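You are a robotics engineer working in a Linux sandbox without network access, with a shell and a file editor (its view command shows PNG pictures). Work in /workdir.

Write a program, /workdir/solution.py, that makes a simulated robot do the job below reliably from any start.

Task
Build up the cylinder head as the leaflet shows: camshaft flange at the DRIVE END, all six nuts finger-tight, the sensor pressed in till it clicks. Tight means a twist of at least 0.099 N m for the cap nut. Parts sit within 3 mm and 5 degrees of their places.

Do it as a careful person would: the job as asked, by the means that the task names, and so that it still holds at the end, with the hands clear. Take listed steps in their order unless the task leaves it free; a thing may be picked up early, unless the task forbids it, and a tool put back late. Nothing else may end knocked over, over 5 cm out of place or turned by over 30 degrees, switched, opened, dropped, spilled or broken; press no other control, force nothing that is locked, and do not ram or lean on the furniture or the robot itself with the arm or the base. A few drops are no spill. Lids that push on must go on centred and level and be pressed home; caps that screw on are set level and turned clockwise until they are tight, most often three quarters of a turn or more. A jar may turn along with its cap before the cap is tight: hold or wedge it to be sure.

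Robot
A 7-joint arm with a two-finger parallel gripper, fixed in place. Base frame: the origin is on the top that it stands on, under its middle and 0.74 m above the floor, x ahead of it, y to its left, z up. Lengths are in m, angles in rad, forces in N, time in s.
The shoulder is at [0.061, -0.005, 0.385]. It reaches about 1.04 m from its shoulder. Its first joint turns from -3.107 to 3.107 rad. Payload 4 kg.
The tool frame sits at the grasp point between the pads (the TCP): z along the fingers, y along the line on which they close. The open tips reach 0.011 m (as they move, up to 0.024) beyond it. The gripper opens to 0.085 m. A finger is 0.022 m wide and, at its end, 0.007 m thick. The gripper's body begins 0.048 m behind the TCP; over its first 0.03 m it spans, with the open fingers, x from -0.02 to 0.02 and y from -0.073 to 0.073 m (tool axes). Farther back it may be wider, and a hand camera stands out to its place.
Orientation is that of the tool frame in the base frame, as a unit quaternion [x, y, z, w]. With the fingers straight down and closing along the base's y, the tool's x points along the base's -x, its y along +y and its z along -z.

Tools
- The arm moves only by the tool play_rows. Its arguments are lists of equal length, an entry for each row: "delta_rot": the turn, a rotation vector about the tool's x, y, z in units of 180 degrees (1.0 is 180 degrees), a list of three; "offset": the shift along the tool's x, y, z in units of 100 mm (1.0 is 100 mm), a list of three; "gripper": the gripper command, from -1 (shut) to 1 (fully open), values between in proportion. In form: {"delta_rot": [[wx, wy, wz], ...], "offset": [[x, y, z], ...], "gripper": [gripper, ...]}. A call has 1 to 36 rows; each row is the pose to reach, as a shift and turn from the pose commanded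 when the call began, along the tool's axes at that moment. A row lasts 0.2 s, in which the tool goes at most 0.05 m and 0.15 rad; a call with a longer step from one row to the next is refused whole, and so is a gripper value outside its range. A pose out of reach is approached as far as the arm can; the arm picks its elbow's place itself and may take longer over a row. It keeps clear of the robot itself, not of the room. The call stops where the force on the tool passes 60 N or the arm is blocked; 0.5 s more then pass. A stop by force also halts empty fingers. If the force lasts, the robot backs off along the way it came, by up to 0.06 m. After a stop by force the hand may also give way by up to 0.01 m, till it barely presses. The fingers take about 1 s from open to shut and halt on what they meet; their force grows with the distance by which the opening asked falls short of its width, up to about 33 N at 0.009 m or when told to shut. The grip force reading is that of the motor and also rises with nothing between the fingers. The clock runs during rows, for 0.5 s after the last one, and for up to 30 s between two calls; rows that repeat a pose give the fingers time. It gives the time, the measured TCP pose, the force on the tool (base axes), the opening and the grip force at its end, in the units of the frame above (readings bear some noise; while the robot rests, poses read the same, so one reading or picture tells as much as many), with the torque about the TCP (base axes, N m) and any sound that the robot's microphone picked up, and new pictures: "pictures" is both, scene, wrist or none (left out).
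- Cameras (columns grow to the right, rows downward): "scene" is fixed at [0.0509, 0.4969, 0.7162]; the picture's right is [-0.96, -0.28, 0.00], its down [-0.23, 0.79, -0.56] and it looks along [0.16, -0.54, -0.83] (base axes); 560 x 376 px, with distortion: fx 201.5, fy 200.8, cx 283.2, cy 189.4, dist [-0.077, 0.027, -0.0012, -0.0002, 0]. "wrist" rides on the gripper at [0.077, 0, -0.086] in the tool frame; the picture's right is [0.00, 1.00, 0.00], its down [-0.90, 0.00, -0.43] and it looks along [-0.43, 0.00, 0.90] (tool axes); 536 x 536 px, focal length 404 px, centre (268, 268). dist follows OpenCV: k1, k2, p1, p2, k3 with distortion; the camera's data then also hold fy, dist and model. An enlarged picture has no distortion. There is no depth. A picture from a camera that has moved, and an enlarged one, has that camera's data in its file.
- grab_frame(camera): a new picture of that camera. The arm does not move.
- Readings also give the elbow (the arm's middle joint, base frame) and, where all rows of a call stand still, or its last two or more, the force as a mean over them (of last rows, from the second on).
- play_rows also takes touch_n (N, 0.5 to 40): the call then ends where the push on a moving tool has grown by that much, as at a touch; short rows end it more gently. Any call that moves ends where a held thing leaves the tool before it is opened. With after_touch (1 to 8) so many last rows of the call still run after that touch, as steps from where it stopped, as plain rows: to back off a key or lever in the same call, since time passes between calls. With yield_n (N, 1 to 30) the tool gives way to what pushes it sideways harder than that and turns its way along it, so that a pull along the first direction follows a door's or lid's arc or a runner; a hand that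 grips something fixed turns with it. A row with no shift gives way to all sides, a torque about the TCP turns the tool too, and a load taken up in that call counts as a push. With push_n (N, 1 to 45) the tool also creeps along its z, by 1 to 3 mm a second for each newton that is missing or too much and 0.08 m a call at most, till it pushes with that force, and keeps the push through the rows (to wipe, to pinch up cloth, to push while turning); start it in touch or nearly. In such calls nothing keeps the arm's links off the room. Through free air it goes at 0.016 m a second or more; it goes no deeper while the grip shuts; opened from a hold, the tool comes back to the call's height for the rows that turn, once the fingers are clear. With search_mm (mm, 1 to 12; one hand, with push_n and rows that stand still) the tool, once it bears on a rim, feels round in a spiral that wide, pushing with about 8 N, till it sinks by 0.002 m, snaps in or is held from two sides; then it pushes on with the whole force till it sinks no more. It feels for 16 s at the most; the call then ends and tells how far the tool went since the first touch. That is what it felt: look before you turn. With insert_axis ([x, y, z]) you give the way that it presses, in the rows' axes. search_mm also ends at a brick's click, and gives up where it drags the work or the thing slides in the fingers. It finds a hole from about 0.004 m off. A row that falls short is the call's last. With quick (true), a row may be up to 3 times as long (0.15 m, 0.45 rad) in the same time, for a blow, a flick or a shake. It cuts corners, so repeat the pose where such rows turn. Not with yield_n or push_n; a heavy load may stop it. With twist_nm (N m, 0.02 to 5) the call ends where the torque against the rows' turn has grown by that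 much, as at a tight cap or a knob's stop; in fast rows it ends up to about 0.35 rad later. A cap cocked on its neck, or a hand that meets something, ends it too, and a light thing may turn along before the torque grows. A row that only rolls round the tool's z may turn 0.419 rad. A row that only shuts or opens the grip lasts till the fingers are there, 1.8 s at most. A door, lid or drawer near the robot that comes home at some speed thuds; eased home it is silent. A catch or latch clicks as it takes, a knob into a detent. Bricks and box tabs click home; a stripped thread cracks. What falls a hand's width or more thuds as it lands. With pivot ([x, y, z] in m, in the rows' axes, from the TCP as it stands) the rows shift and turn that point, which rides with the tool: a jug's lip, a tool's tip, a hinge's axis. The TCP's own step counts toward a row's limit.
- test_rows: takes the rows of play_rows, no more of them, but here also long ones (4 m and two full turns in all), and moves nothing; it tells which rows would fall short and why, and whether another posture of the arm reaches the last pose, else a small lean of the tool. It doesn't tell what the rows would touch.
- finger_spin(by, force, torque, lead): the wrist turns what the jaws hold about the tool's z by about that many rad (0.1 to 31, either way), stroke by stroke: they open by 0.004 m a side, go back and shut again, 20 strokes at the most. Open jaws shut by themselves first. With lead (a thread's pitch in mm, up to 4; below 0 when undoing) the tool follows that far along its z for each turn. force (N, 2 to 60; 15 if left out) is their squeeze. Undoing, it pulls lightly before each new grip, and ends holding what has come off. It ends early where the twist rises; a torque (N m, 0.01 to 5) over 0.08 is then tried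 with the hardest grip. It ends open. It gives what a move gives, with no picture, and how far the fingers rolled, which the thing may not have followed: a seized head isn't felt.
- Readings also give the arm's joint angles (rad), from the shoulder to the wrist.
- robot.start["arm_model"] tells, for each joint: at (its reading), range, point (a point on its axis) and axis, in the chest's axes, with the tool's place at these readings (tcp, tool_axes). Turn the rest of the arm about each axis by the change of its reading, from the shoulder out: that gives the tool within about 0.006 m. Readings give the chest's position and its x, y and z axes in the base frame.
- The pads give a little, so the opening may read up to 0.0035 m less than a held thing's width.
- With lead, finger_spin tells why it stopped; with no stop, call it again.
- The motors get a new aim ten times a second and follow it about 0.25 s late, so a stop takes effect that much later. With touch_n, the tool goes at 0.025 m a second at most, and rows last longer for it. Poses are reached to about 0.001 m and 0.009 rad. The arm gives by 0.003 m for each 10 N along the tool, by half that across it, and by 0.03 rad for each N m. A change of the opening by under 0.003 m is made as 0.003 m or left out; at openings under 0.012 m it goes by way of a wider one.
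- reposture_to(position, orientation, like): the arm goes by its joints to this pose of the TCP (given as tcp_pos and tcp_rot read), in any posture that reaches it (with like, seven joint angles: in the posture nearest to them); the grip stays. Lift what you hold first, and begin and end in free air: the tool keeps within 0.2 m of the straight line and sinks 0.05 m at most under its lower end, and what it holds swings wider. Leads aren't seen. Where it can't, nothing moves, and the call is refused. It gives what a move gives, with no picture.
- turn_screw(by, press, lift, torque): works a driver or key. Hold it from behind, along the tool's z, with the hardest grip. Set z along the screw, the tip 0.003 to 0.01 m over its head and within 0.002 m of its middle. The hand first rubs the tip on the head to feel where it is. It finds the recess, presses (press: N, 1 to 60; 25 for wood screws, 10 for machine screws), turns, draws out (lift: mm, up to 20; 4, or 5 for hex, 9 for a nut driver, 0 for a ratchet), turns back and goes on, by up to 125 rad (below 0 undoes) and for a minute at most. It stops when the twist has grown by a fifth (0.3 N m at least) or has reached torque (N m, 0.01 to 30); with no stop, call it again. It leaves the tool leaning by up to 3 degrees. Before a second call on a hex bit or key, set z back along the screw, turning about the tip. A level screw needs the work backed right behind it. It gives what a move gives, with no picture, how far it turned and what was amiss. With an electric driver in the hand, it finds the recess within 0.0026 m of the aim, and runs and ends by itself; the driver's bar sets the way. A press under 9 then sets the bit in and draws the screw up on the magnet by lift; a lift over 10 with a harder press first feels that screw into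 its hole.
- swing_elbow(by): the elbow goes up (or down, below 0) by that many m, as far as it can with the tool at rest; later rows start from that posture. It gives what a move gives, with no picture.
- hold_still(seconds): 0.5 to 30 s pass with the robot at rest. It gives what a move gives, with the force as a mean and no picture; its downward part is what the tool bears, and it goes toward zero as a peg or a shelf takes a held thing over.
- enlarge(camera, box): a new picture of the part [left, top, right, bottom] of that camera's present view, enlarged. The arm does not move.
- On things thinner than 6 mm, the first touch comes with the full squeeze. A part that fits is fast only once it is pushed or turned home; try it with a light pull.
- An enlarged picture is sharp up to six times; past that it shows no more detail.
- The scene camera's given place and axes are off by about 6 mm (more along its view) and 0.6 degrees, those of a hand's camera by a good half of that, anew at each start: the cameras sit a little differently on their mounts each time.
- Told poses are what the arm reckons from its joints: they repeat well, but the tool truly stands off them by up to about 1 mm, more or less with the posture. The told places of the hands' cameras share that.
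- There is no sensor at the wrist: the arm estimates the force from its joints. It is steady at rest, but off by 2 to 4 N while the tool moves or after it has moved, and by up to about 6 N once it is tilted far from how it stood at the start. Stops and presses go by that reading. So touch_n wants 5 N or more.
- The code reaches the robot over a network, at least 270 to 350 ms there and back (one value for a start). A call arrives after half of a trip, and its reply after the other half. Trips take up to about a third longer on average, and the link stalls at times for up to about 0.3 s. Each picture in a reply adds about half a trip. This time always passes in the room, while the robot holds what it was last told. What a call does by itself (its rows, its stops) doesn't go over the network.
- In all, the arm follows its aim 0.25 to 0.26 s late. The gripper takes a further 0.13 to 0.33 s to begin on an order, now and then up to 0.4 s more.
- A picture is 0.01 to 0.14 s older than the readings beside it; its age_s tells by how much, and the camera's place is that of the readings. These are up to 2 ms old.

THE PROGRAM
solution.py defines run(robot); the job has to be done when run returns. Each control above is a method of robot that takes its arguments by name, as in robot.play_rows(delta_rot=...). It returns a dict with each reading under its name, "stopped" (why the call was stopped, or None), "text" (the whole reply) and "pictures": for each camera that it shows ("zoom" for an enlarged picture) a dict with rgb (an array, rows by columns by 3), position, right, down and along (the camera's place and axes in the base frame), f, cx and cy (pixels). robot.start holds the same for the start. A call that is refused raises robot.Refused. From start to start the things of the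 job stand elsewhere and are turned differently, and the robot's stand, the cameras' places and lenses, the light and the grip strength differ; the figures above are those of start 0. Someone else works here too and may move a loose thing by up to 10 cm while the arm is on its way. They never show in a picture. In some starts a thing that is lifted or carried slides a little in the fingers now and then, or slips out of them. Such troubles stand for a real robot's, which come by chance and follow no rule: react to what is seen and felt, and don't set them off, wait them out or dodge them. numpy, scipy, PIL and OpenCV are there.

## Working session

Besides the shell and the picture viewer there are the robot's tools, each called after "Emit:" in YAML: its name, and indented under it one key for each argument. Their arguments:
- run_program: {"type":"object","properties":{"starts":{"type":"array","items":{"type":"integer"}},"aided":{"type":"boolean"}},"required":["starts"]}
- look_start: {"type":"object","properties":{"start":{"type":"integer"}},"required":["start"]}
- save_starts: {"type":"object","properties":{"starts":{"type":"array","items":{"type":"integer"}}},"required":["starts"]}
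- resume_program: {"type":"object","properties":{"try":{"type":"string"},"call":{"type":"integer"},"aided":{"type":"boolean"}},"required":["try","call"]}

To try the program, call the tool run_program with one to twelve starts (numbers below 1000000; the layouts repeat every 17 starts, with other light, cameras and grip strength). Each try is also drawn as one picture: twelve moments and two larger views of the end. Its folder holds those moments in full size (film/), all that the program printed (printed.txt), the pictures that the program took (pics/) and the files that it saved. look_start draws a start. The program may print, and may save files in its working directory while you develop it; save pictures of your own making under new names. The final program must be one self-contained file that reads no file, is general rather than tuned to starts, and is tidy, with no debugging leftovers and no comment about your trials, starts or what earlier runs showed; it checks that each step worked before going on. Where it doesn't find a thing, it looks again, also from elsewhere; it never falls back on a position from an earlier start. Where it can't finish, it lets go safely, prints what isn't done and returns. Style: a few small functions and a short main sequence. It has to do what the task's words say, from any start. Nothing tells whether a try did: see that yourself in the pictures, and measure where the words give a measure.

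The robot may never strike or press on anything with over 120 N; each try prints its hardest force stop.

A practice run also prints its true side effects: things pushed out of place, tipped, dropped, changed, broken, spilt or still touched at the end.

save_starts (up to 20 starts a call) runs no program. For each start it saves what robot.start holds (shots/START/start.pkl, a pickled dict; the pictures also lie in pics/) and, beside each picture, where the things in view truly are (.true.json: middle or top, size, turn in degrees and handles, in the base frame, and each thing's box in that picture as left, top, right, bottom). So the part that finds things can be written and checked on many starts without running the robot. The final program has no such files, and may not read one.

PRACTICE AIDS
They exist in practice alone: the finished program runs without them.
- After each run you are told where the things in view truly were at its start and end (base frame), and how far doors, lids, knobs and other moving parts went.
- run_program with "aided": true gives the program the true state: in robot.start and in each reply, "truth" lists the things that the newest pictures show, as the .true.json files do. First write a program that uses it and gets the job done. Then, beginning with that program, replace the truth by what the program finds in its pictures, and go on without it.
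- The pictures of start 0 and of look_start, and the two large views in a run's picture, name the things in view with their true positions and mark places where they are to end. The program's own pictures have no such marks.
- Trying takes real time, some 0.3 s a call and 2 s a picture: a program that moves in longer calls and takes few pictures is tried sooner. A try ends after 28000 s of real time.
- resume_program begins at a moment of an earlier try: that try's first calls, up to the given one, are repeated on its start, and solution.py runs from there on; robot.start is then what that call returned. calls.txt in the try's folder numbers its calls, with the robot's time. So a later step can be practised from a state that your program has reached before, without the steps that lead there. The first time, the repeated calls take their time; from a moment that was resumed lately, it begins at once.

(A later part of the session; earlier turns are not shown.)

```bash
cd /workdir && cat dev/src/10_view.py dev/src/15_find.py dev/src/20_arm.py
```

```text
# ---------------------------------------------------------------- pictures

class View:
    """A picture of the hand camera; `mount` corrects the camera's told place and axes."""

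    def __init__(self, picture, tool, width, mount):
        self.rgb = picture["rgb"]
        self.grey = self.rgb.mean(axis=2, dtype=np.float32)
        self.field = edge_field(self.rgb)
        self.fingers = tool.carry(hand_boxes(width)[:-1])
        axes = np.array([picture[k] for k in ("right", "down", "along")]).T
        self.told = Pose(picture["position"], Rotation.from_matrix(axes).as_matrix())
        self.f, self.centre = picture["f"], np.array([picture["cx"], picture["cy"]]) - 0.5
        self.correct(mount)

    def correct(self, mount):
        self.camera = self.told @ Pose().nudged(mount)

    def project(self, points):
        local = (np.asarray(points) - self.camera.pos) @ self.camera.rot
        return local[..., :2] / np.maximum(local[..., 2:], 1e-3) * self.f + self.centre

    def on_plane(self, pixels, z):
        flat = (np.asarray(pixels) - self.centre) / self.f
        rays = np.concatenate([flat, np.ones_like(flat[..., :1])], axis=-1) @ self.camera.rot.T
        return self.camera.pos + rays * (z - self.camera.pos[2]) / np.minimum(rays[..., 2:], -1e-3)

    def sample(self, image, pixels):
        """The image's values at a two-dimensional array of pixels."""
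        pixels = pixels.astype(np.float32)
        return cv2.remap(image, pixels[..., 0], pixels[..., 1], cv2.INTER_LINEAR, borderMode=cv2.BORDER_REPLICATE)

    def from_above(self, corner, pixel, size):
        """The picture spread on the plane of `corner`, at so many metres a pixel."""
        local = self.camera.inverse() @ corner
        lens = np.array([[self.f, 0, self.centre[0]], [0, self.f, self.centre[1]], [0, 0, 1]])
        rgb = cv2.GaussianBlur(self.rgb, (0, 0), 0.3 * pixel * self.f / abs(self.camera.pos[2] - corner.pos[2]))
        return cv2.warpPerspective(rgb, lens @ np.c_[local.rot[:, :2] * pixel, local.pos], size,
                                   flags=cv2.INTER_LINEAR | cv2.WARP_INVERSE_MAP, borderMode=cv2.BORDER_REPLICATE)

    def inside(self, pixels, border=4):
        return ((pixels > border) & (pixels < np.array(self.grey.shape[::-1]) - 1 - border)).all(axis=-1)


def edge_field(rgb):
    """For each pixel a vector that is near 1 long on an edge and points along twice the angle of its normal."""
    image = cv2.GaussianBlur(rgb.astype(np.float32), (0, 0), 0.7)
    gx, gy = cv2.Sobel(image, -1, 1, 0) / 8, cv2.Sobel(image, -1, 0, 1) / 8
    field = np.dstack([(gx * gx - gy * gy).mean(axis=2), (2 * gx * gy).mean(axis=2)])
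    return field / (cv2.dilate(np.hypot(field[..., 0], field[..., 1]), np.ones((3, 3))) + 6)[..., None]


def doubled(normals):
    return np.c_[normals[:, 0] ** 2 - normals[:, 1] ** 2, 2 * normals[:, 0] * normals[:, 1]]


def grown(mask, pixels):
    return cv2.dilate(mask.astype(np.uint8), cv2.getStructuringElement(cv2.MORPH_ELLIPSE, (2 * pixels + 1,) * 2)) > 0


def bolt_hole_pixels(view):
    """Middles of the round black spots that have the size of a bolt hole and bright metal all round."""
    grey = cv2.GaussianBlur(view.grey, (0, 0), 0.7)
    bright = cv2.morphologyEx(grey, cv2.MORPH_CLOSE, np.ones((41, 41)))
    count, labels, stats, middles = cv2.connectedComponentsWithStats((grey < 0.4 * bright).astype(np.uint8))
    found = []
    for i in range(1, count):
        x, y, w, h, area = stats[i]
        if not 40 < area < 2500 or not view.inside(np.array([[x, y], [x + w, y + h]]), 6).all():
            continue
        window = np.s_[y - 6:y + h + 6, x - 6:x + w + 6]
        spot = labels[window] == i
        outline = view.on_plane(np.argwhere(spot & grown(~spot, 1))[:, ::-1] + [x - 6, y - 6], DECK_Z)
        radii = np.linalg.norm(outline - view.on_plane(middles[i], DECK_Z), axis=1)
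        around = grey[window][grown(spot, 4) & ~grown(spot, 2)]
        metal = np.median(around)
        if 0.005 < radii.mean() < 0.0075 and radii.std() < 0.0006 and metal > 70 and around.min() > 0.6 * metal:
            weight = np.clip((0.8 * metal - grey[window]) / (0.5 * metal), 0, 1) * grown(spot, 2)
            rows, columns = np.mgrid[window]
            found.append([np.average(columns, weights=weight), np.average(rows, weights=weight)])
    return np.array(found).reshape(-1, 2)


def match_bolt_holes(views):
    """The head's rough pose (up to a half turn) that explains most black spots, or None."""
    spots = np.vstack([view.on_plane(bolt_hole_pixels(view), DECK_Z) for view in views])
    best, best_score = None, 5.0
    for a, b in itertools.combinations(spots, 2):
        for p, q in itertools.permutations(BOLT_HOLES, 2):
            if abs(np.linalg.norm(a - b) - np.linalg.norm(p - q)) > 0.006 or p[1] > 0:
                continue
            rot = turn(Z * (heading(a - b) - heading(p - q)))
            head = Pose((a + b) / 2 - rot @ (p + q) / 2, rot)
            gaps = np.linalg.norm(head(BOLT_HOLES)[:, None] - spots, axis=2).min(axis=1)
            score = np.clip(1 - (gaps / 0.012) ** 2, 0, 1).sum()
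            if score > best_score:
                best, best_score = head, score
    return best


def calibrate(views, head):
    """Fit the head's pose and the camera's mount to the bolt holes."""
    matches = []
    for view in views:
        pixels = bolt_hole_pixels(view)
        gaps = np.linalg.norm(view.on_plane(pixels, DECK_Z)[:, None] - head(BOLT_HOLES), axis=2)
        near = gaps.min(axis=1) < 0.015
        matches.append((view, pixels[near], BOLT_HOLES[gaps.argmin(axis=1)[near]]))

    def moved(x):
        return head.nudged(np.r_[x[6:9], 0, 0, x[9]])

    def misfit(x):
        for view in views:
            view.correct(x[:6])
        errors = [(view.project(moved(x)(holes)) - pixels).ravel() for view, pixels, holes in matches]
        return np.concatenate(errors + [x[:6] / 0.03, [moved(x).pos[2] / 0.0005]])

    fit = least_squares(misfit, np.zeros(10), x_scale=0.001, loss="soft_l1", f_scale=0.5)
    misfit(fit.x)
    return moved(fit.x), fit.x[:6]


def sensor_end_forward(views, head):
    """Of the head's two possible poses, the one that has the word SENSOR where it belongs."""
    patch = np.stack(np.meshgrid(np.linspace(0.115, 0.145, 40), np.linspace(0.024, 0.028, 5), [DECK_Z]), -1)[:, :, 0]

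    def lettering(pose):
        pixels = [(view, view.project(pose(patch))) for view in views]
        values = [view.sample(view.grey, p) for view, p in pixels if view.inside(p).all()]
        return np.median([np.median(np.abs(np.diff(v))) / v.mean() for v in values if v.mean() > 60] or [0])

    return max(head, head @ Pose(rot=turn(Z * np.pi)), key=lettering)


# ---------------------------------------------------------------- finding things

def facing(edges, eye):
    return edges[(np.einsum("nij,nj->ni", edges[:, 2:], eye - edges[:, 0]) > 0).all(axis=1)]


def visible_edges(view, edges, obstacles):
    edges = facing(edges, view.camera.pos)
    edges = edges[view.inside(view.project(edges[:, 0]))]
    return edges[~hidden(view.camera.pos, edges[:, 0], np.concatenate([view.fingers, obstacles]))]


def nearest_edges(view, edges, reach):
    """Look across each edge for its image: the strength and offset (pixels) found, and pixels per metre of motion."""
    points = edges[:, 0]
    pixels = view.project(points)
    normals = unit(view.project(points + 1e-4 * edges[:, 1]) - pixels)[:, ::-1] * [1, -1]
    slopes = np.stack([((view.project(points + 1e-4 * axis) - pixels) * normals).sum(axis=1) for axis in (X, Y, Z)], 1) / 1e-4
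    window = max(reach * np.median(np.linalg.norm(slopes, axis=1)), 0.8)
    offsets = np.linspace(-2 * window, 2 * window, 2 * int(max(2 * window, 8)) + 1)
    field = view.sample(view.field, pixels[:, None] + offsets[:, None] * normals[:, None])
    strengths = np.einsum("nkc,nc->nk", field, doubled(normals)) * np.exp(-0.5 * (offsets / window) ** 2)
    weights = np.exp(12 * (strengths - strengths.max(axis=1, keepdims=True)))
    return strengths.max(axis=1).clip(0), weights @ offsets / weights.sum(axis=1), slopes, window


def fit(thing, views, obstacles, doubt, frame=np.eye(3), start=np.zeros(6), reaches=(1.5, 1, 0.7, 0.5, 0.35, 0.25, 0.25)):
    """Move a thing till its edges lie on those in the pictures. `doubt` is how unsure its pose is, in `frame`."""
    to_base = np.kron(np.eye(2), frame) * doubt
    step, strengths = start / doubt, np.zeros(0)
    for reach in reaches:
        pose = thing.pose.nudged(to_base @ step)
        seen = [(view, visible_edges(view, pose.carry(thing.kind.edges), obstacles)) for view in views]
        normal, pull, strengths = np.eye(6), -step, np.zeros(0)
        for view, edges in seen:
            if len(edges) > 10:
                strength, offset, slopes, window = nearest_edges(view, edges, reach / 1000)
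                rows = np.c_[slopes, np.cross(edges[:, 0] - pose.pos, slopes)] @ to_base
                weighted = rows.T * strength ** 2 / (window ** 2 + offset ** 2)
                normal, pull, strengths = normal + weighted @ rows, pull + weighted @ offset, np.r_[strengths, strength]
        step = step + np.linalg.solve(normal, pull)
    return Thing(thing.kind, thing.pose.nudged(to_base @ step), strengths.sum() / (len(strengths) + 10))


def mosaic(views, area, z, obstacles, feature):
    """The mean of a feature over the views as seen from straight above, and the pose of its first pixel.

    `area` is a flat box, which is raised by z."""
    size = (2 * np.linalg.norm(area[1:3], axis=1) / MAP_PIXEL).astype(int)
    corner = Pose(area[0] - area[1] - area[2] + z * Z, unit(area[1:]).T)
    cells = corner(np.dstack(np.meshgrid(*[np.arange(3, n, 6) for n in size], [0])) * MAP_PIXEL)
    total, count = 0, np.zeros(size[::-1], np.float32)
    for view in views:
        seen = view.inside(view.project(cells))
        seen[seen] = ~hidden(view.camera.pos, cells[seen], np.concatenate([view.fingers, obstacles]))
        seen = cv2.resize(seen.astype(np.float32), size, interpolation=cv2.INTER_NEAREST)
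        total, count = total + feature(view.from_above(corner, MAP_PIXEL, size)) * seen[..., None], count + seen
    plain = total.sum(axis=(0, 1)) / (count.sum() + 1)
    return (total + 0.01 * plain) / (count[..., None] + 0.01), corner


def peaks(image, count):
    """Columns and rows of the highest local maxima."""
    found = np.argwhere((image == cv2.dilate(image, np.ones((7, 7)))) & (image > 0.3 * image.max()))
    return found[np.argsort(-image[tuple(found.T)])[:count], ::-1]


def tones(rgb):
    """How light (logarithmic), green and warm each pixel is."""
    red, green, blue = rgb.astype(np.float32).transpose(2, 0, 1)
    greener = (green - np.maximum(red, blue)).clip(0)
    return np.dstack([np.log(((red + green + blue) / 3).clip(0, 200) + 10),
                      (greener - cv2.blur(greener, (9, 9))).clip(0, 8) / 4, (red - blue) / (red + blue + 20)])


def guesses(kind, quarters, views, area, obstacles, count):
    """Rough places where the looks of a thing, tipped by so many quarter turns, match the pictures best."""
    resting, painted = kind.resting(quarters), quarters in kind.paint
    edges = facing(resting.carry(kind.edges), 5 * Z)
    edges = edges[np.abs(edges[:, 1, 2]) < 0.8]
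    marks = kind.paint[quarters] if painted else edges[:, 0]
    radius, height = np.linalg.norm(marks[:, :2], axis=1).max(), np.median(marks[:, 2])
    image, corner = mosaic(views, area, height, obstacles, tones if painted else edge_field)
    shrink = 1 + int(radius / 0.1)
    pixel, period = MAP_PIXEL * shrink, 2 * np.pi if quarters == 1 else kind.yaw_span
    image, half = cv2.blur(image, (shrink, shrink))[::shrink, ::shrink], int(radius / pixel) + 3
    best, yaws = np.zeros((2, *image.shape[:2]), np.float32)
    image = cv2.copyMakeBorder(image, half, half, half, half, cv2.BORDER_REPLICATE)
    for yaw in np.linspace(-period / 2, period / 2, int(period * radius / pixel / 2.5) + 1, endpoint=False):
        columns, rows = np.round(spun(yaw)(marks[:, :3])[:, :2] / pixel + half).astype(int).T
        template = np.zeros((2 * half + 1, 2 * half + 1, image.shape[2]), np.float32)
        np.add.at(template, (rows, columns),
                  marks[:, 3:] if painted else -doubled(unit(spun(yaw)(edges[:, 1])[:, :2])) / len(edges))
        match = cv2.matchTemplate(image, cv2.GaussianBlur(template, (0, 0), 0.6), cv2.TM_CCORR)
        yaws[match > best], best = yaw, np.maximum(best, match)
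    return [Thing(kind, corner @ Pose([x * pixel, y * pixel, -height]) @ spun(yaws[y, x]) @ resting, best[y, x])
            for x, y in peaks(best, count)]


def solids(things):
    return np.concatenate([thing.solid for thing in things] + [np.zeros((0, 4, 3))])


def overlaps(thing, obstacles, by=0.009):
    return clearances([thing.pose], thing.kind.solid, obstacles).min() < -by


def best_fit(thing, views, obstacles, spread=0.004):
    """The best of several fits, begun up to `spread` away from the thing's pose."""
    views = [view for view in views if view.inside(view.project(thing.pose.pos))]
    starts = [np.zeros(3)] + [side * spread * axis for axis in (X, Y, Z) for side in (1, -1) if spread]
    return max((fit(thing, views, obstacles, ROUGH_DOUBT, start=np.r_[start, 0, 0, 0],
                    reaches=(3, 2, 1.5, 1, 0.7, 0.5, 0.35, 0.3)) for start in starts), key=lambda fitted: fitted.score)


def find(kind, views, area, obstacles, count=1, ways=(0,)):
    """Up to `count` things of a kind that rest on `area`, tipped by any of these numbers of quarter turns."""
    found, best = [], []
    for quarters in ways:
        if quarters in kind.paint:
            found += [best_fit(guess, views, obstacles, 0.006) for guess in guesses(kind, quarters, views, area, obstacles, 1)]
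        else:
            found += [best_fit(guess, views, obstacles, 0) for guess in guesses(kind, quarters, views, area, obstacles, count + 3)]
    for thing in sorted(found, key=lambda thing: -thing.score):
        if thing.score > kind.least_score and not overlaps(thing, np.concatenate([obstacles, solids(best)])):
            best.append(thing)
    return best[:count]


# ---------------------------------------------------------------- the arm

class Arm:
    """Absolute moves and pictures on top of the robot's controls."""

    def __init__(self, robot):
        self.robot, self.reply = robot, robot.start
        self.shoulder = np.array(robot.start["chest position"]) + [*robot.start["arm_model"]["point"][0][:2], 0]
        self.aim, self.opening, self.mount = self.pose, 0.085, np.zeros(6)
        self.in_doubt = True

    @property
    def pose(self):
        return Pose(self.reply["tcp_pos"], Rotation.from_quat(self.reply["tcp_rot"]).as_matrix())

    @property
    def width(self):
        return self.reply["width"]

    def look(self):
        return View(self.robot.grab_frame(camera="wrist")["pictures"]["wrist"], self.pose, self.width, self.mount)

    def wrist(self, pose):
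        """The way from the shoulder to the wrist."""
        return pose.pos - HAND_LENGTH * pose.rot[:, 2] - self.shoulder

    def strain(self, pose):
        """How near a pose takes the arm, elbow up, to its limits; infinite beyond them."""
        reach = self.wrist(pose)
        span = np.linalg.norm(reach)
        if not 0.25 < span < 0.725 or np.hypot(*reach[:2]) < 0.15:
            return np.inf
        bend = np.arccos((span ** 2 - UPPER_ARM ** 2 - FOREARM ** 2) / (2 * UPPER_ARM * FOREARM))
        pitch = np.arccos(reach[2] / span) - np.arctan2(FOREARM * np.sin(bend), UPPER_ARM + FOREARM * np.cos(bend))
        hand = turn(-Y * (pitch + bend)) @ turn(-Z * heading(reach)) @ pose.rot
        swivel = np.arctan(hand[1, 2] / (hand[0, 2] + 1e-9)) if hand[2, 2] < 0.97 else 0.0
        last_joint = wrap(swivel - heading([hand[1, 1] + hand[0, 0], hand[1, 0] - hand[0, 1]]) + np.pi)
        roll = max(abs(self.polar(pose)[5]), abs(last_joint))
        eye = np.linalg.norm(self.shoulder + reach - self.robot.start["pictures"]["scene"]["position"])
        margins = np.array([(span - 0.25) / 0.02, (0.725 - span) / 0.03, (1.95 - np.arccos(np.clip(hand[2, 2], -1, 1))) / 0.2,
                            (2.9 - roll) / 0.4, (1.6 - heading(reach)) / 0.2, (eye - 0.1) / 0.06])
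        return np.inf if margins.min() < 0 else 3 * (np.clip(1 - margins, 0, 1) ** 2).sum() + 0.2 * roll

    def polar(self, pose):
        """A pose as bearing, radius and height of the TCP, tilt (two numbers) and roll; roll 0 has the camera outward."""
        out = pose.pos - self.shoulder
        rot = turn(-Z * heading(out)) @ pose.rot
        hinge = np.cross(-Z, rot[:, 2])
        tilt = hinge * np.arccos(np.clip(-rot[2, 2], -1, 1)) / max(np.linalg.norm(hinge), 1e-9)
        return np.r_[heading(out), np.hypot(*out[:2]), pose.pos[2], tilt[:2], heading((turn(-tilt) @ rot)[:, 0])]

    def from_polar(self, c):
        rot = turn(Z * c[0]) @ turn([c[3], c[4], 0]) @ pointing_down(c[5])
        return Pose(self.shoulder + c[1] * level(c[0]), rot).at_height(c[2])

    def arc(self, end):
        """Poses from here to `end`, round the robot and never through the wrist's stop."""
        a, b = self.polar(self.aim), self.polar(end)
        a[5] -= 2 * np.pi * round((a[5] - self.reply["joint angles"][6]) / (2 * np.pi))
        for count in itertools.count(1):
            poses = [self.from_polar(a + (b - a) * i / count) for i in range(count + 1)]
            if all(row_length(p, q) < 1 for p, q in zip(poses, poses[1:])):
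                return [self.aim] + [self.within_reach(pose) for pose in poses[1:-1]] + [end]

    def within_reach(self, pose):
        reach = self.wrist(pose) * [1, 1, 0]
        return pose.shifted(unit(reach) * np.clip(np.linalg.norm(reach), 0.25, 0.7) - reach)

    def play(self, rows, **options):
        """Pass through these poses; gives the reason for a stop, or None."""
        for i in range(0, len(rows), 36):
            steps, last = [self.aim.inverse() @ row for row in rows[i:i + 36]], rows[i:i + 36][-1]
            self.reply = self.robot.play_rows(
                delta_rot=[(turn_vector(s.rot) / np.pi).tolist() for s in steps],
                offset=[(s.pos * 10).tolist() for s in steps],
                gripper=[float(np.clip(self.opening / 0.0425 - 1, -1, 1))] * len(steps), **options)
            stop = self.reply["stopped"] or ("out of reach" if "short by" in self.reply["text"] else None)
            if stop and "on the row's line" in self.reply["text"] and "touch_n" in options:
                way = unit(last.pos - self.aim.pos)
                self.aim = last.shifted(way * (way @ (self.pose.pos - last.pos)))
            elif stop or "push_n" in options or (self.in_doubt and row_length(last, self.pose) > 0.03):
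                self.aim = self.pose
                self.in_doubt = True
            else:
                self.aim = last.nudged(0.3 * difference(last, self.pose)) if self.in_doubt else last
            if stop:
                return stop
        return None

    def move(self, *poses, step=0.047):
        """Go through free air, along straight lines from pose to pose."""
        stop = self.play([row for a, b in zip((self.aim, *poses), poses) for row in straight(a, b, step)])
        if stop:
            raise Mishap(stop)

    def feel(self, pose, force=6):
        """Go straight towards a pose till something is touched; tells whether it was."""
        return bool(self.play(straight(self.aim, pose, 0.01), touch_n=force))

    def push(self, force, rows=2, **options):
        """Press straight down."""
        self.play([self.aim] * rows, push_n=force, insert_axis=(-self.aim.rot[2]).tolist(), **options)

    def grip(self, opening):
        self.opening = opening
        self.play([self.aim])

    def raise_elbow(self):
        if abs(self.reply["joint angles"][2]) > 0.7:
            self.reply = self.robot.swing_elbow(by=0.2)
            self.aim, self.in_doubt = self.pose, True


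def difference(a, b):
    """The nudge that takes pose a to pose b."""
    return np.r_[b.pos - a.pos, turn_vector(b.rot @ a.rot.T)]


def row_length(a, b, step=0.047):
    """The way from one pose to another, in longest rows."""
    return max(np.linalg.norm(b.pos - a.pos) / step, np.linalg.norm(turn_vector(a.rot.T @ b.rot)) / 0.142)


def straight(start, end, step=0.04):
    """Rows along the straight line between two poses."""
    count = max(1, int(np.ceil(row_length(start, end, step))))
    return [start.nudged(difference(start, end) * i / count) for i in range(1, count + 1)]


def camera_on(target, distance, yaw, lean):
    """The tool pose that has `target` in the middle of the hand camera's picture."""
    rot = pointing_down(yaw, lean)
    return Pose(target - distance * rot @ turn(-Y * CAMERA_PITCH) @ Z - rot @ CAMERA_AT, rot)
```

```bash
cd /workdir && cat dev/src/30_bench.py dev/src/40_plan.py dev/src/50_handle.py dev/src/60_job.py
```

```text
# ---------------------------------------------------------------- the bench and its survey

PARTS = {CAMSHAFT: 1, CAP: 3, TAPPET: 8, NUT: 6, SENSOR: 1}
SURVEY_SPOTS = ((-0.3, 0.17), (-0.5, 0.05), (-0.33, -0.13), (-0.1, -0.17), (0.13, -0.17), (0.4, -0.1), (0.42, 0.13), (0.1, 0.16))


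class Bench:
    """What is known about the things on the bench."""

    def __init__(self):
        self.head, self.fixtures, self.loose, self.fitted, self.spots = Pose(), [], [], [], []

    def obstacles(self, *but):
        things = [thing for thing in self.fixtures + self.loose + self.fitted if thing not in but]
        return np.concatenate([solids(things), ROBOT_PLATE])

    def area(self, middle, half_x, half_y, z=0.0015):
        return np.vstack([[*middle[:2], z], (self.head.rot * [half_x, half_y, 0.001]).T])

    def whole(self):
        return self.area(self.head([0, 0.035, 0]), 0.62, 0.29)

    def missing(self, kind):
        return PARTS[kind] - sum(thing.kind is kind for thing in self.loose + self.fitted)


def travel(arm, bench, goal, load=np.zeros((0, 4, 3)), step=0.047):
    """Rise, go over to the goal no higher than the things on the way ask, and come down."""
    path = arm.arc(goal)
    moving, obstacles = np.concatenate([hand_boxes(arm.width), load]), np.concatenate([bench.obstacles(), LOW_CLUTTER])
    levels, needed = np.arange(0.45, 0.04, -0.015), []
    for pose in path:
        free = clearances([pose.at_height(z) for z in levels], moving, obstacles).min(axis=(1, 2)) > 0.018
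        needed.append(max(pose.pos[2], levels[max(np.argmin(np.r_[free, False]) - 1, 0)]))
    path = [pose.at_height(min(max(needed[:i + 2]), max(needed[max(i - 1, 0):]))) for i, pose in enumerate(path)]
    arm.move(path[0], *path, path[-1], goal, step=step)


def view_from_above(arm, bench, spot, distance):
    """A picture with `spot` in its middle, from as nearly straight above as the arm can."""
    bearing, roll_now = heading(spot - arm.shoulder), arm.polar(arm.aim)[5]
    options = [(camera_on(spot, distance, bearing + roll, lean), 4 * abs(lean - CAMERA_PITCH) + 0.5 * abs(roll - roll_now))
               for roll in np.arange(-2.8, 2.81, 0.4) for lean in (CAMERA_PITCH, 0.22, 0, -0.2)]
    costs = pose_costs(arm, [pose for pose, _ in options], hand_boxes(0.085), bench.obstacles()) + [c for _, c in options]
    if np.isinf(costs.min()):
        return []
    arm.opening = 0.085
    travel(arm, bench, options[costs.argmin()][0])
    arm.raise_elbow()
    return [arm.look()]


def find_head(arm, bench):
    """Look round till the head shows; then fix its pose and the camera's mount from all sides."""
    side, views = np.sign(arm.reply["joint angles"][6]), []

    def look_down(bearing, radius, height, roll):
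        arm.move(*arm.arc(arm.from_polar([bearing, radius, height, 0, 0, side * roll])))
        views.append(arm.look())
        return match_bolt_holes(views)

    arm.raise_elbow()
    fan = itertools.product((0.42, 0.3, 0.55), (0.3, -0.3, 0.8, -0.8, 1.2, -1.3))
    head = next(filter(None, (look_down(bearing, radius, 0.36, 0.6) for radius, bearing in fan)), None)
    if head is None:
        raise Failed("the cylinder head is nowhere to be seen")
    bearing, radius = arm.polar(head)[:2]
    for roll in (2.2, 0.75, -0.75, -2.2):
        head = look_down(bearing, radius, 0.3, roll)
    head, arm.mount = calibrate(views, head)
    bench.head = sensor_end_forward(views, head)
    return views


def survey(arm, bench):
    """Find the head, what stands round it, and the parts."""
    views = find_head(arm, bench)
    for x, y in SURVEY_SPOTS:
        views += view_from_above(arm, bench, bench.head([x, y, 0]), 0.42)
    bench.head, arm.mount = calibrate(views, bench.head)
    bench.fixtures = [Thing(HEAD, bench.head)]
    bench.fixtures += guesses(LEAFLET, 0, views, bench.area(bench.head([0, 0.285, 0]), 0.6, 0.165), bench.obstacles(), 1)
    bench.fixtures += find(STAND, views, bench.whole(), bench.obstacles())
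    rest = find(REST, views, bench.whole(), bench.obstacles())
    for kind in PARTS:
        bench.loose += recognise(bench, kind, views, bench.whole(), [1 if kind in (CAMSHAFT, SENSOR) else 0])
    bench.fixtures += rest
    bench.spots = [(a.pose.pos + b.pose.pos) / 2 * [1, 1, 0] for a, b in itertools.combinations(bench.loose, 2)]


def recognise(bench, kind, views, area, ways):
    """The parts of a kind that are not yet accounted for and show in these pictures."""
    if kind is SENSOR:
        for stand in [thing for thing in bench.fixtures if thing.kind is STAND]:
            sensor = best_fit(Thing(SENSOR, stand.pose.raised(0.016)), views, bench.obstacles())
            if sensor.score > 0.3:
                return [sensor]
    rests = [thing for thing in bench.fixtures if thing.kind is REST and kind is CAMSHAFT]
    return find(kind, views, area, bench.obstacles(*rests), bench.missing(kind), ways)


def search(arm, bench, kind, near=None):
    """Look for a missing part: round the place where it was last, else over the whole bench."""
    ways = list(kind.heights)
    if near is not None:
        near, views = near * [1, 1, 0], []
        away = np.sign(bench.head.inverse()(near)[1]) * bench.head.rot[:, 1]
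        for shift in (0.08 * bench.head.rot[:, 0], -0.08 * bench.head.rot[:, 0], 0.06 * away):
            views += view_from_above(arm, bench, near + shift, 0.4)
        size = 0.35 if kind is CAMSHAFT else 0.18
        found = [thing for z in (0.0015, DECK_Z) for thing in recognise(bench, kind, views, bench.area(near, size, size, z), ways)]
    else:
        views = [view for x, y in SURVEY_SPOTS for view in view_from_above(arm, bench, bench.head([x, y, 0]), 0.42)]
        found = recognise(bench, kind, views, bench.whole(), ways)
    bench.loose += sorted(found, key=lambda thing: -thing.score)[:bench.missing(kind)]


# ---------------------------------------------------------------- planning a pick and place

@dataclass
class Move:
    """A way to take a thing and put it somewhere."""
    cost: float
    hold: Pose          # the tool's pose in the thing's frame
    width: float
    opening: float
    goal: Pose = None   # the thing's pose at the end


def pose_costs(arm, poses, moving, obstacles):
    """How awkward and cramped each tool pose is; infinite where it can't be."""
    costs = np.array([arm.strain(pose) for pose in poses])
    obstacles = np.concatenate([obstacles, ROBOT_COLUMNS, BENCH_TOP])
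    for chunk in np.array_split(np.flatnonzero(np.isfinite(costs)), len(poses) // 100 + 1):
        if len(chunk):
            gaps = clearances([poses[i] for i in chunk], moving, obstacles, 0.01)
            costs[chunk] += np.where(gaps < -0.001, np.inf, ((0.01 - gaps) / 0.004) ** 2).sum(axis=(1, 2))
    return costs


def holds(thing):
    """All ways to lay the fingers on a thing, as it lies."""
    kind, pose = thing.kind, thing.pose
    upward = max([side * axis for axis in pose.rot.T for side in (1, -1)], key=lambda axis: axis[2])
    for axis, width, point, cost in kind.grips:
        across = pose.rot @ axis
        if abs(across[2]) > 0.55:
            continue
        down = unit(across * (across @ upward) - upward)
        for lean in np.radians([0] if kind is CAMSHAFT else [0, 8, -8, 15, -15, 22, -22, 30, -30, 45, -45, 60, -60]):
            rot = np.c_[np.cross(across, down), across, down] @ turn(Y * lean)
            corner = [-0.011 * np.clip(lean / (np.pi / 4), -1, 1), 0, tip_reach(width)]
            tool = Pose(pose(point) - kind.tips[thing.quarters] * down - rot @ corner, rot)
            yield Move(cost + 5 * abs(lean) + 5 * abs(across[2]), pose.inverse() @ tool, width, 0.0)


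def picks(arm, bench, thing):
    """The holds that can be reached, cheapest first, with a few for each lean."""
    found, obstacles, options = [], bench.obstacles(thing), list(holds(thing))
    for width in {move.width for move in options}:
        moves = [move for move in options if move.width == width]
        for spare, penalty in ((0.016, 0), (0.008, 4)):
            opening = min(width + spare, 0.085)
            hand = np.concatenate([hand_boxes(opening), hand_boxes(width)[0:4:2]])
            costs = pose_costs(arm, [thing.pose @ move.hold for move in moves], hand, obstacles)
            found += [Move(move.cost + cost + penalty + RANDOM.random() / 2, move.hold, width, opening)
                      for move, cost in zip(moves, costs) if np.isfinite(cost)]
    seen = Counter()
    for move in sorted(found, key=lambda move: move.cost):
        key = (move.width, *np.round((thing.pose @ move.hold).rot[2], 1))
        seen[key] += 1
        if seen[key] <= 2:
            yield move


def best_move(arm, bench, thing, options, goals, lift):
    """The cheapest pair of a hold and a goal; the hand must have room with the thing `lift` above the goal."""
    best, obstacles = Move(np.inf, Pose(), 0, 0), bench.obstacles(thing)
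    for move in options:
        usable = [goal for goal in goals if goal.rot[2] @ move.hold.rot[:, 2] < -0.45 and abs(goal.rot[2] @ move.hold.rot[:, 1]) < 0.55]
        if move.cost < best.cost and usable:
            tools = [goal.raised(lift) @ move.hold for goal in usable]
            costs = move.cost + pose_costs(arm, tools, hand_boxes(move.width + 0.008), obstacles)
            costs += [3 * angle_between(tool.rot[:, 2], -Z) + RANDOM.random() / 2 for tool in tools]
            if costs.min() < best.cost:
                best = replace(move, cost=costs.min(), goal=usable[costs.argmin()])
    return best


def free_spots(arm, bench, thing):
    """Places between the parts where there is room to put a thing down and take it again."""
    probe = boxes(((-20, 20), (-20, 20), (10, 30)))
    room = clearances([Pose(spot) for spot in bench.spots], probe, bench.obstacles(thing), 0.08).min(axis=(1, 2))
    costs = [-4 * gap + max(0, abs(np.linalg.norm((spot - arm.shoulder)[:2]) - 0.48) - 0.08)
             + 0.2 * np.linalg.norm(spot - thing.pose.pos) + 0.03 * RANDOM.random() for spot, gap in zip(bench.spots, room)]
    return [bench.spots[i] for i in np.argsort(costs)[:2]]


def plan(arm, bench, thing, seat):
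    """How to move a thing next: into its seat if that can be, else to a free spot, tipping it upright on the way."""
    kind, options = thing.kind, list(picks(arm, bench, thing))
    if not options:
        raise Mishap(f"there is no room to take the {kind.name}")
    if thing.quarters == min(kind.heights):
        seats = [seat @ spun(2 * np.pi * i / kind.turns) for i in range(kind.turns)]
        move = best_move(arm, bench, thing, options, seats, kind.slack / 2)
        if move.cost < options[0].cost + 60:
            return move, True
    moves, spots = [], free_spots(arm, bench, thing)
    for quarters in {max(thing.quarters - 1, min(kind.heights)), thing.quarters}:
        goals = [Pose(spot) @ spun(yaw) @ kind.resting(quarters) @ spun(half)
                 for spot in spots for yaw in np.arange(12) * np.pi / 6 for half in (0, np.pi)]
        move = best_move(arm, bench, thing, options, goals, 0.008)
        moves.append(replace(move, cost=move.cost + 60 * quarters))
    move = min(moves, key=lambda move: move.cost)
    if move.goal is None:
        raise Mishap(f"there is no way to move the {kind.name}")
    return move, False


# ---------------------------------------------------------------- handling parts

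def look_at(arm, bench, thing):
    """The thing as it shows now, near where it is thought to be; None if it isn't there."""
    views, obstacles = [arm.look()], bench.obstacles(thing)
    seen = [best_fit(thing, views, obstacles)]
    if thing.kind is not CAMSHAFT:
        floor = thing.pose.pos[2] - thing.kind.heights[thing.quarters]
        seen += find(thing.kind, views, bench.area(thing.pose.pos, 0.05, 0.05, floor), obstacles, 1, [thing.quarters])
    best = max(seen, key=lambda other: other.score - 10 * np.linalg.norm(other.pose.pos - thing.pose.pos))
    if best.kind.yaw_span == 0 or best.kind is CAMSHAFT:
        best.pose = Pose(best.pose.pos, shortest_turn(thing.pose.rot[:, 2], best.pose.rot[:, 2]) @ thing.pose.rot)
    return best if best.score > thing.kind.least_score else None


def approach(arm, bench, thing, seat):
    """Bring the open hand over a thing, looking and planning anew till the plan fits what is seen."""
    for _ in range(4):
        move, final = plan(arm, bench, thing, seat)
        arm.opening = move.opening
        travel(arm, bench, (thing.pose @ move.hold).raised(HOVER))
        seen = look_at(arm, bench, thing)
        if seen is None:
            bench.loose.remove(thing)
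            raise Lost(f"the {thing.kind.name} is not where it was", thing.pose.pos)
        change, thing.pose = difference(thing.pose @ move.hold, seen.pose @ move.hold), seen.pose
        if np.linalg.norm(change[:3]) < 0.005 and np.linalg.norm(change[3:]) < 0.15:
            return move, final
    raise Mishap(f"the {thing.kind.name} shows differently at each look")


def grasp(arm, thing, move):
    tool = thing.pose @ move.hold
    if thing.kind is CAMSHAFT:
        tool = tool.shifted(0.005 * thing.pose.rot[:, 2])
    arm.move(tool.raised(HOVER - 0.015))
    if arm.feel(tool, 8) and arm.pose.pos[2] > tool.pos[2] + 0.002:
        raise Mishap(f"the fingers met something above the {thing.kind.name}")
    arm.grip(0)
    if thing.kind is CAMSHAFT:
        arm.grip(0.029)
        arm.feel(arm.aim.shifted(-0.009 * thing.pose.rot[:, 2]), 5)
        arm.grip(0)
    if not -0.0036 < arm.width - move.width < 0.002:
        arm.grip(move.opening)
        raise Mishap(f"the fingers did not close well on the {thing.kind.name}")
    move.hold = Pose(thing.pose.inverse()(arm.pose.pos), move.hold.rot) if thing.kind is CAMSHAFT else move.hold


def carry(arm, bench, kind, move, goal):
    """Take the held thing to `goal` and see how it sits in the fingers; gives the picture."""
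    travel(arm, bench, goal @ move.hold, move.hold.inverse().carry(kind.solid), 0.02 if kind is CAMSHAFT else 0.047)
    view, tool = arm.look(), arm.pose
    starts = [np.r_[-slide * tool.rot[2], 0, 0, 0] for slide in (0, 0.003, 0.006)]
    seen = max((fit(Thing(kind, tool @ move.hold.inverse()), [view], bench.obstacles(), HELD_DOUBT, tool.rot, start)
                for start in starts), key=lambda thing: thing.score)
    print(" held", kind.name, round(seen.score, 2), (difference(move.hold.inverse(), tool.inverse() @ seen.pose) * 1000).round(1))
    if arm.width < move.width - 0.005:
        raise Mishap("the held thing left the tool")
    if seen.score > kind.least_score:
        move.hold = seen.pose.inverse() @ tool
    return view


def release(arm, move):
    arm.grip(min(move.width + 0.01, 0.085))
    arm.move(arm.aim.raised(HOVER))


def set_aside(arm, bench, kind, move):
    """Put the held thing down on the bench."""
    carry(arm, bench, kind, move, move.goal.raised(0.03))
    tool = move.goal @ move.hold
    arm.move(tool.raised(0.018))
    arm.feel(tool.raised(-0.003))
    bench.loose.append(Thing(kind, move.goal))
    release(arm, move)


def insert(arm, bench, kind, move):
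    """Lower the held thing into its seat, feeling for the way in if need be; gives the seat as seen."""
    view = carry(arm, bench, kind, move, move.goal.raised(kind.entry + 0.02))
    head = fit(Thing(HEAD, bench.head), [view], bench.obstacles(), HEAD_DOUBT)
    print(" head", round(head.score, 2), (difference(bench.head, head.pose) * 1000).round(1))
    seat = head.pose @ bench.head.inverse() @ move.goal
    tool = seat @ move.hold
    for _ in range(3):
        arm.move(tool.raised(kind.entry + 0.005))
        arm.feel(tool.raised(-0.003))
        if arm.pose.pos[2] > tool.pos[2] + kind.slack:
            arm.push(10, search_mm=4)
        print(" left", round(1000 * (arm.pose.pos[2] - tool.pos[2]), 1))
        if arm.pose.pos[2] < tool.pos[2] + kind.slack:
            return seat
        arm.move(arm.aim.at_height(tool.pos[2] + kind.entry + 0.005))
    raise Mishap(f"the {kind.name} does not go in")


def press(arm, bench, spot, force):
    """Press on a spot with the shut fingertips; gives the height at which they come to rest."""
    tools = [Pose(spot - rot[:, 2] * tip_reach(0), rot) for lean in (0, 0.15, -0.15, 0.3, -0.3)
             for rot in [pointing_down(yaw, lean) for yaw in np.arange(12) * np.pi / 6]]
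    costs = pose_costs(arm, [tool.raised(0.012) for tool in tools], hand_boxes(0), bench.obstacles())
    tool = tools[np.argmin(costs + [30 * angle_between(tool.rot[:, 2], -Z) for tool in tools])]
    arm.grip(0)
    travel(arm, bench, tool.raised(0.025))
    arm.feel(tool.raised(-0.003))
    arm.push(force, 6)
    print(" pressed", arm.reply["text"][-200:].replace("\n", " | "))
    arm.move(tool.raised(HOVER))
    arm.grip(0.06)


# ---------------------------------------------------------------- the job

def turning_range(arm, bench, stud, hold):
    """The turns about the stud, clockwise first, through which the hand can go without a break."""
    poses = [stud @ spun(-i * np.pi / 12) @ hold for i in range(25)]
    free = np.isfinite(pose_costs(arm, poses, hand_boxes(0.021), bench.obstacles()))
    return max(np.argmin(np.r_[free, False]) - 1, 0) * np.pi / 12


def stroke(arm, stud, angle, sink, step):
    """Turn the hand clockwise about the stud while it sinks; tells whether the twist stopped it."""
    count = int(np.ceil(abs(angle) / step))
    about = Pose(stud.pos)
    rows = [(about @ spun(-angle * i / count) @ about.inverse() @ arm.aim).raised(-sink * i / count) for i in range(1, count + 1)]
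    return arm.play(rows, twist_nm=0.25) if angle > 0 else arm.play(rows)


def run_nut_down(arm, bench, seat):
    """Screw a nut that sits on its stud down, stroke by stroke, till it is tight."""
    stud = Pose(seat.pos).at_height(NUT_TIGHT_Z)
    first = min(turning_range(arm, bench, stud, stud.inverse() @ arm.aim), 3.0)
    if first:
        stroke(arm, stud, first, first * LEAD + 0.0005, 0.14)
    flats, options = heading(arm.pose.rot[:, 1]) + np.pi / 2, []
    for lean in (0, 0.15, -0.15, 0.25, -0.25, 0.35, -0.35):
        for sixth in range(6):
            rot = pointing_down(flats + sixth * np.pi / 3, lean)
            hold = Pose((0.011 * abs(lean) - 0.002) * Z - rot[:, 2] * tip_reach(0.013), rot)
            sweep = (turning_range(arm, bench, stud, hold) + 0.01) // (np.pi / 3) * np.pi / 3
            options.append((sweep * (1 if lean else 3) - abs(lean), sweep, hold, 0.14 if lean else 0.4))
    _, sweep, hold, step = max(options, key=lambda option: option[0])
    arm.grip(0.022)
    arm.move(arm.aim.raised(0.03))
    travel(arm, bench, (stud @ hold).raised(0.03))
    arm.feel(stud @ hold)
    for _ in range(int(60 / max(sweep, 1))):
        arm.grip(0)
        tight = stroke(arm, stud, sweep, sweep * LEAD + 0.0003, step)
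        print(" torque", arm.reply["wrist_torque"])
        arm.grip(0.022)
        if tight:
            return
        stroke(arm, stud, -sweep, -sweep * LEAD - 0.0003, step)
        arm.move(stud @ hold)
    raise Mishap("the nut does not get tight")


def check_seated(arm, bench, kind, seat):
    """Look whether the part is in its place; if it lies askew there, it counts as loose again."""
    view = arm.look()
    head = fit(Thing(HEAD, bench.head), [view], bench.obstacles(), HEAD_DOUBT).pose @ bench.head.inverse()
    seen = best_fit(Thing(kind, head @ seat), [view], bench.obstacles())
    off = difference(head @ seat, seen.pose)
    print(" seated", kind.name, round(seen.score, 2), (off * 1000).round(1))
    if seen.score < kind.least_score:
        raise Lost(f"the {kind.name} is not in its place", seat.pos)
    if np.linalg.norm(off[:3]) > 0.0028 or angle_between(seen.pose.rot[:, 2], seat.rot[:, 2]) > 0.08:
        bench.loose.insert(0, seen)
        raise Mishap(f"the {kind.name} is not home")


def next_part(arm, bench, kind):
    """The loose part of this kind that has most room round it."""
    for _ in range(2):
        things = [thing for thing in bench.loose if thing.kind is kind]
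        if things:
            return max(things, key=lambda thing: 0.01 * RANDOM.random() + 1 * (thing.pose.pos[2] > DECK_Z) + clearances(
                [thing.pose], kind.solid, bench.obstacles(thing), 0.05).min())
        search(arm, bench, kind)
    raise Failed(f"no {kind.name} is to be seen")


def fit_once(arm, bench, kind, seat):
    """Take a part and put it in its seat, by way of the bench if it needs a new grip."""
    thing = next_part(arm, bench, kind)
    for _ in range(5):
        move, final = approach(arm, bench, thing, seat.raised(0.008) if kind is NUT else seat)
        grasp(arm, thing, move)
        bench.loose.remove(thing)
        try:
            if not final:
                set_aside(arm, bench, kind, move)
                thing = bench.loose[-1]
                continue
            found = insert(arm, bench, kind, move)
        except Mishap as mishap:
            if arm.width < move.width - 0.005 or "left the tool" in str(mishap):
                raise Lost(f"the {kind.name} slipped out of the fingers", arm.pose.pos)
            put_away(arm, bench, kind, move)
            raise
        if kind is NUT:
            run_nut_down(arm, bench, found)
        release(arm, move)
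        if kind is SENSOR:
            press(arm, bench, found([0, 0, 0.023]), 45)
        check_seated(arm, bench, kind, Pose(seat.pos, spun(heading(arm.pose.rot[:, 1])).rot if kind is NUT else move.goal.rot))
        return
    raise Mishap(f"the {kind.name} finds no grip that suits its seat")


def put_away(arm, bench, kind, move):
    """Put a held thing that would not go in back on the bench."""
    thing = Thing(kind, arm.pose @ move.hold.inverse())
    goals = [Pose(spot) @ spun(yaw) @ Pose(Z * kind.heights[thing.quarters], thing.pose.rot)
             for spot in free_spots(arm, bench, thing) for yaw in np.arange(12) * np.pi / 6]
    set_aside(arm, bench, kind, best_move(arm, bench, thing, [move], goals, 0.008))


def fit_part(arm, bench, kind, seat):
    for _ in range(8):
        try:
            fit_once(arm, bench, kind, seat)
            bench.fitted.append(Thing(kind, seat))
            return
        except Mishap as mishap:
            print(f"{mishap}; trying again")
            arm.play(straight(arm.aim, arm.aim.raised(HOVER)))
            if isinstance(mishap, Lost):
                search(arm, bench, kind, mishap.place)
    raise Failed(f"the {kind.name} would not go into its place")


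def steps():
    """The parts and their seats in the head's frame, in the leaflet's order."""
    yield from [(TAPPET, Pose([x, 0, DECK_Z - 0.003])) for x in BORES_X]
    yield CAMSHAFT, Pose([0, 0, SADDLE_Z], turn(Y * np.pi / 2))
    yield from [(CAP, Pose([x, 0, SADDLE_Z + 0.011])) for x in SADDLES_X]
    yield from [(NUT, Pose([x, y, NUT_TIGHT_Z])) for x in SADDLES_X for y in (-STUD_Y, STUD_Y)]
    yield SENSOR, Pose([*SENSOR_BORE, DECK_Z + 0.007])


def run(robot):
    arm, bench = Arm(robot), Bench()
    try:
        survey(arm, bench)
        for kind, seat in steps():
            fit_part(arm, bench, kind, bench.head @ seat)
    except (Failed, Mishap) as reason:
        left = Counter(kind.name for kind, _ in list(steps())[len(bench.fitted):])
        print(f"Stopped: {reason}. Not fitted: {dict(left)}")
    arm.play(straight(arm.aim, arm.aim.at_height(max(arm.aim.pos[2], 0.3))))
```

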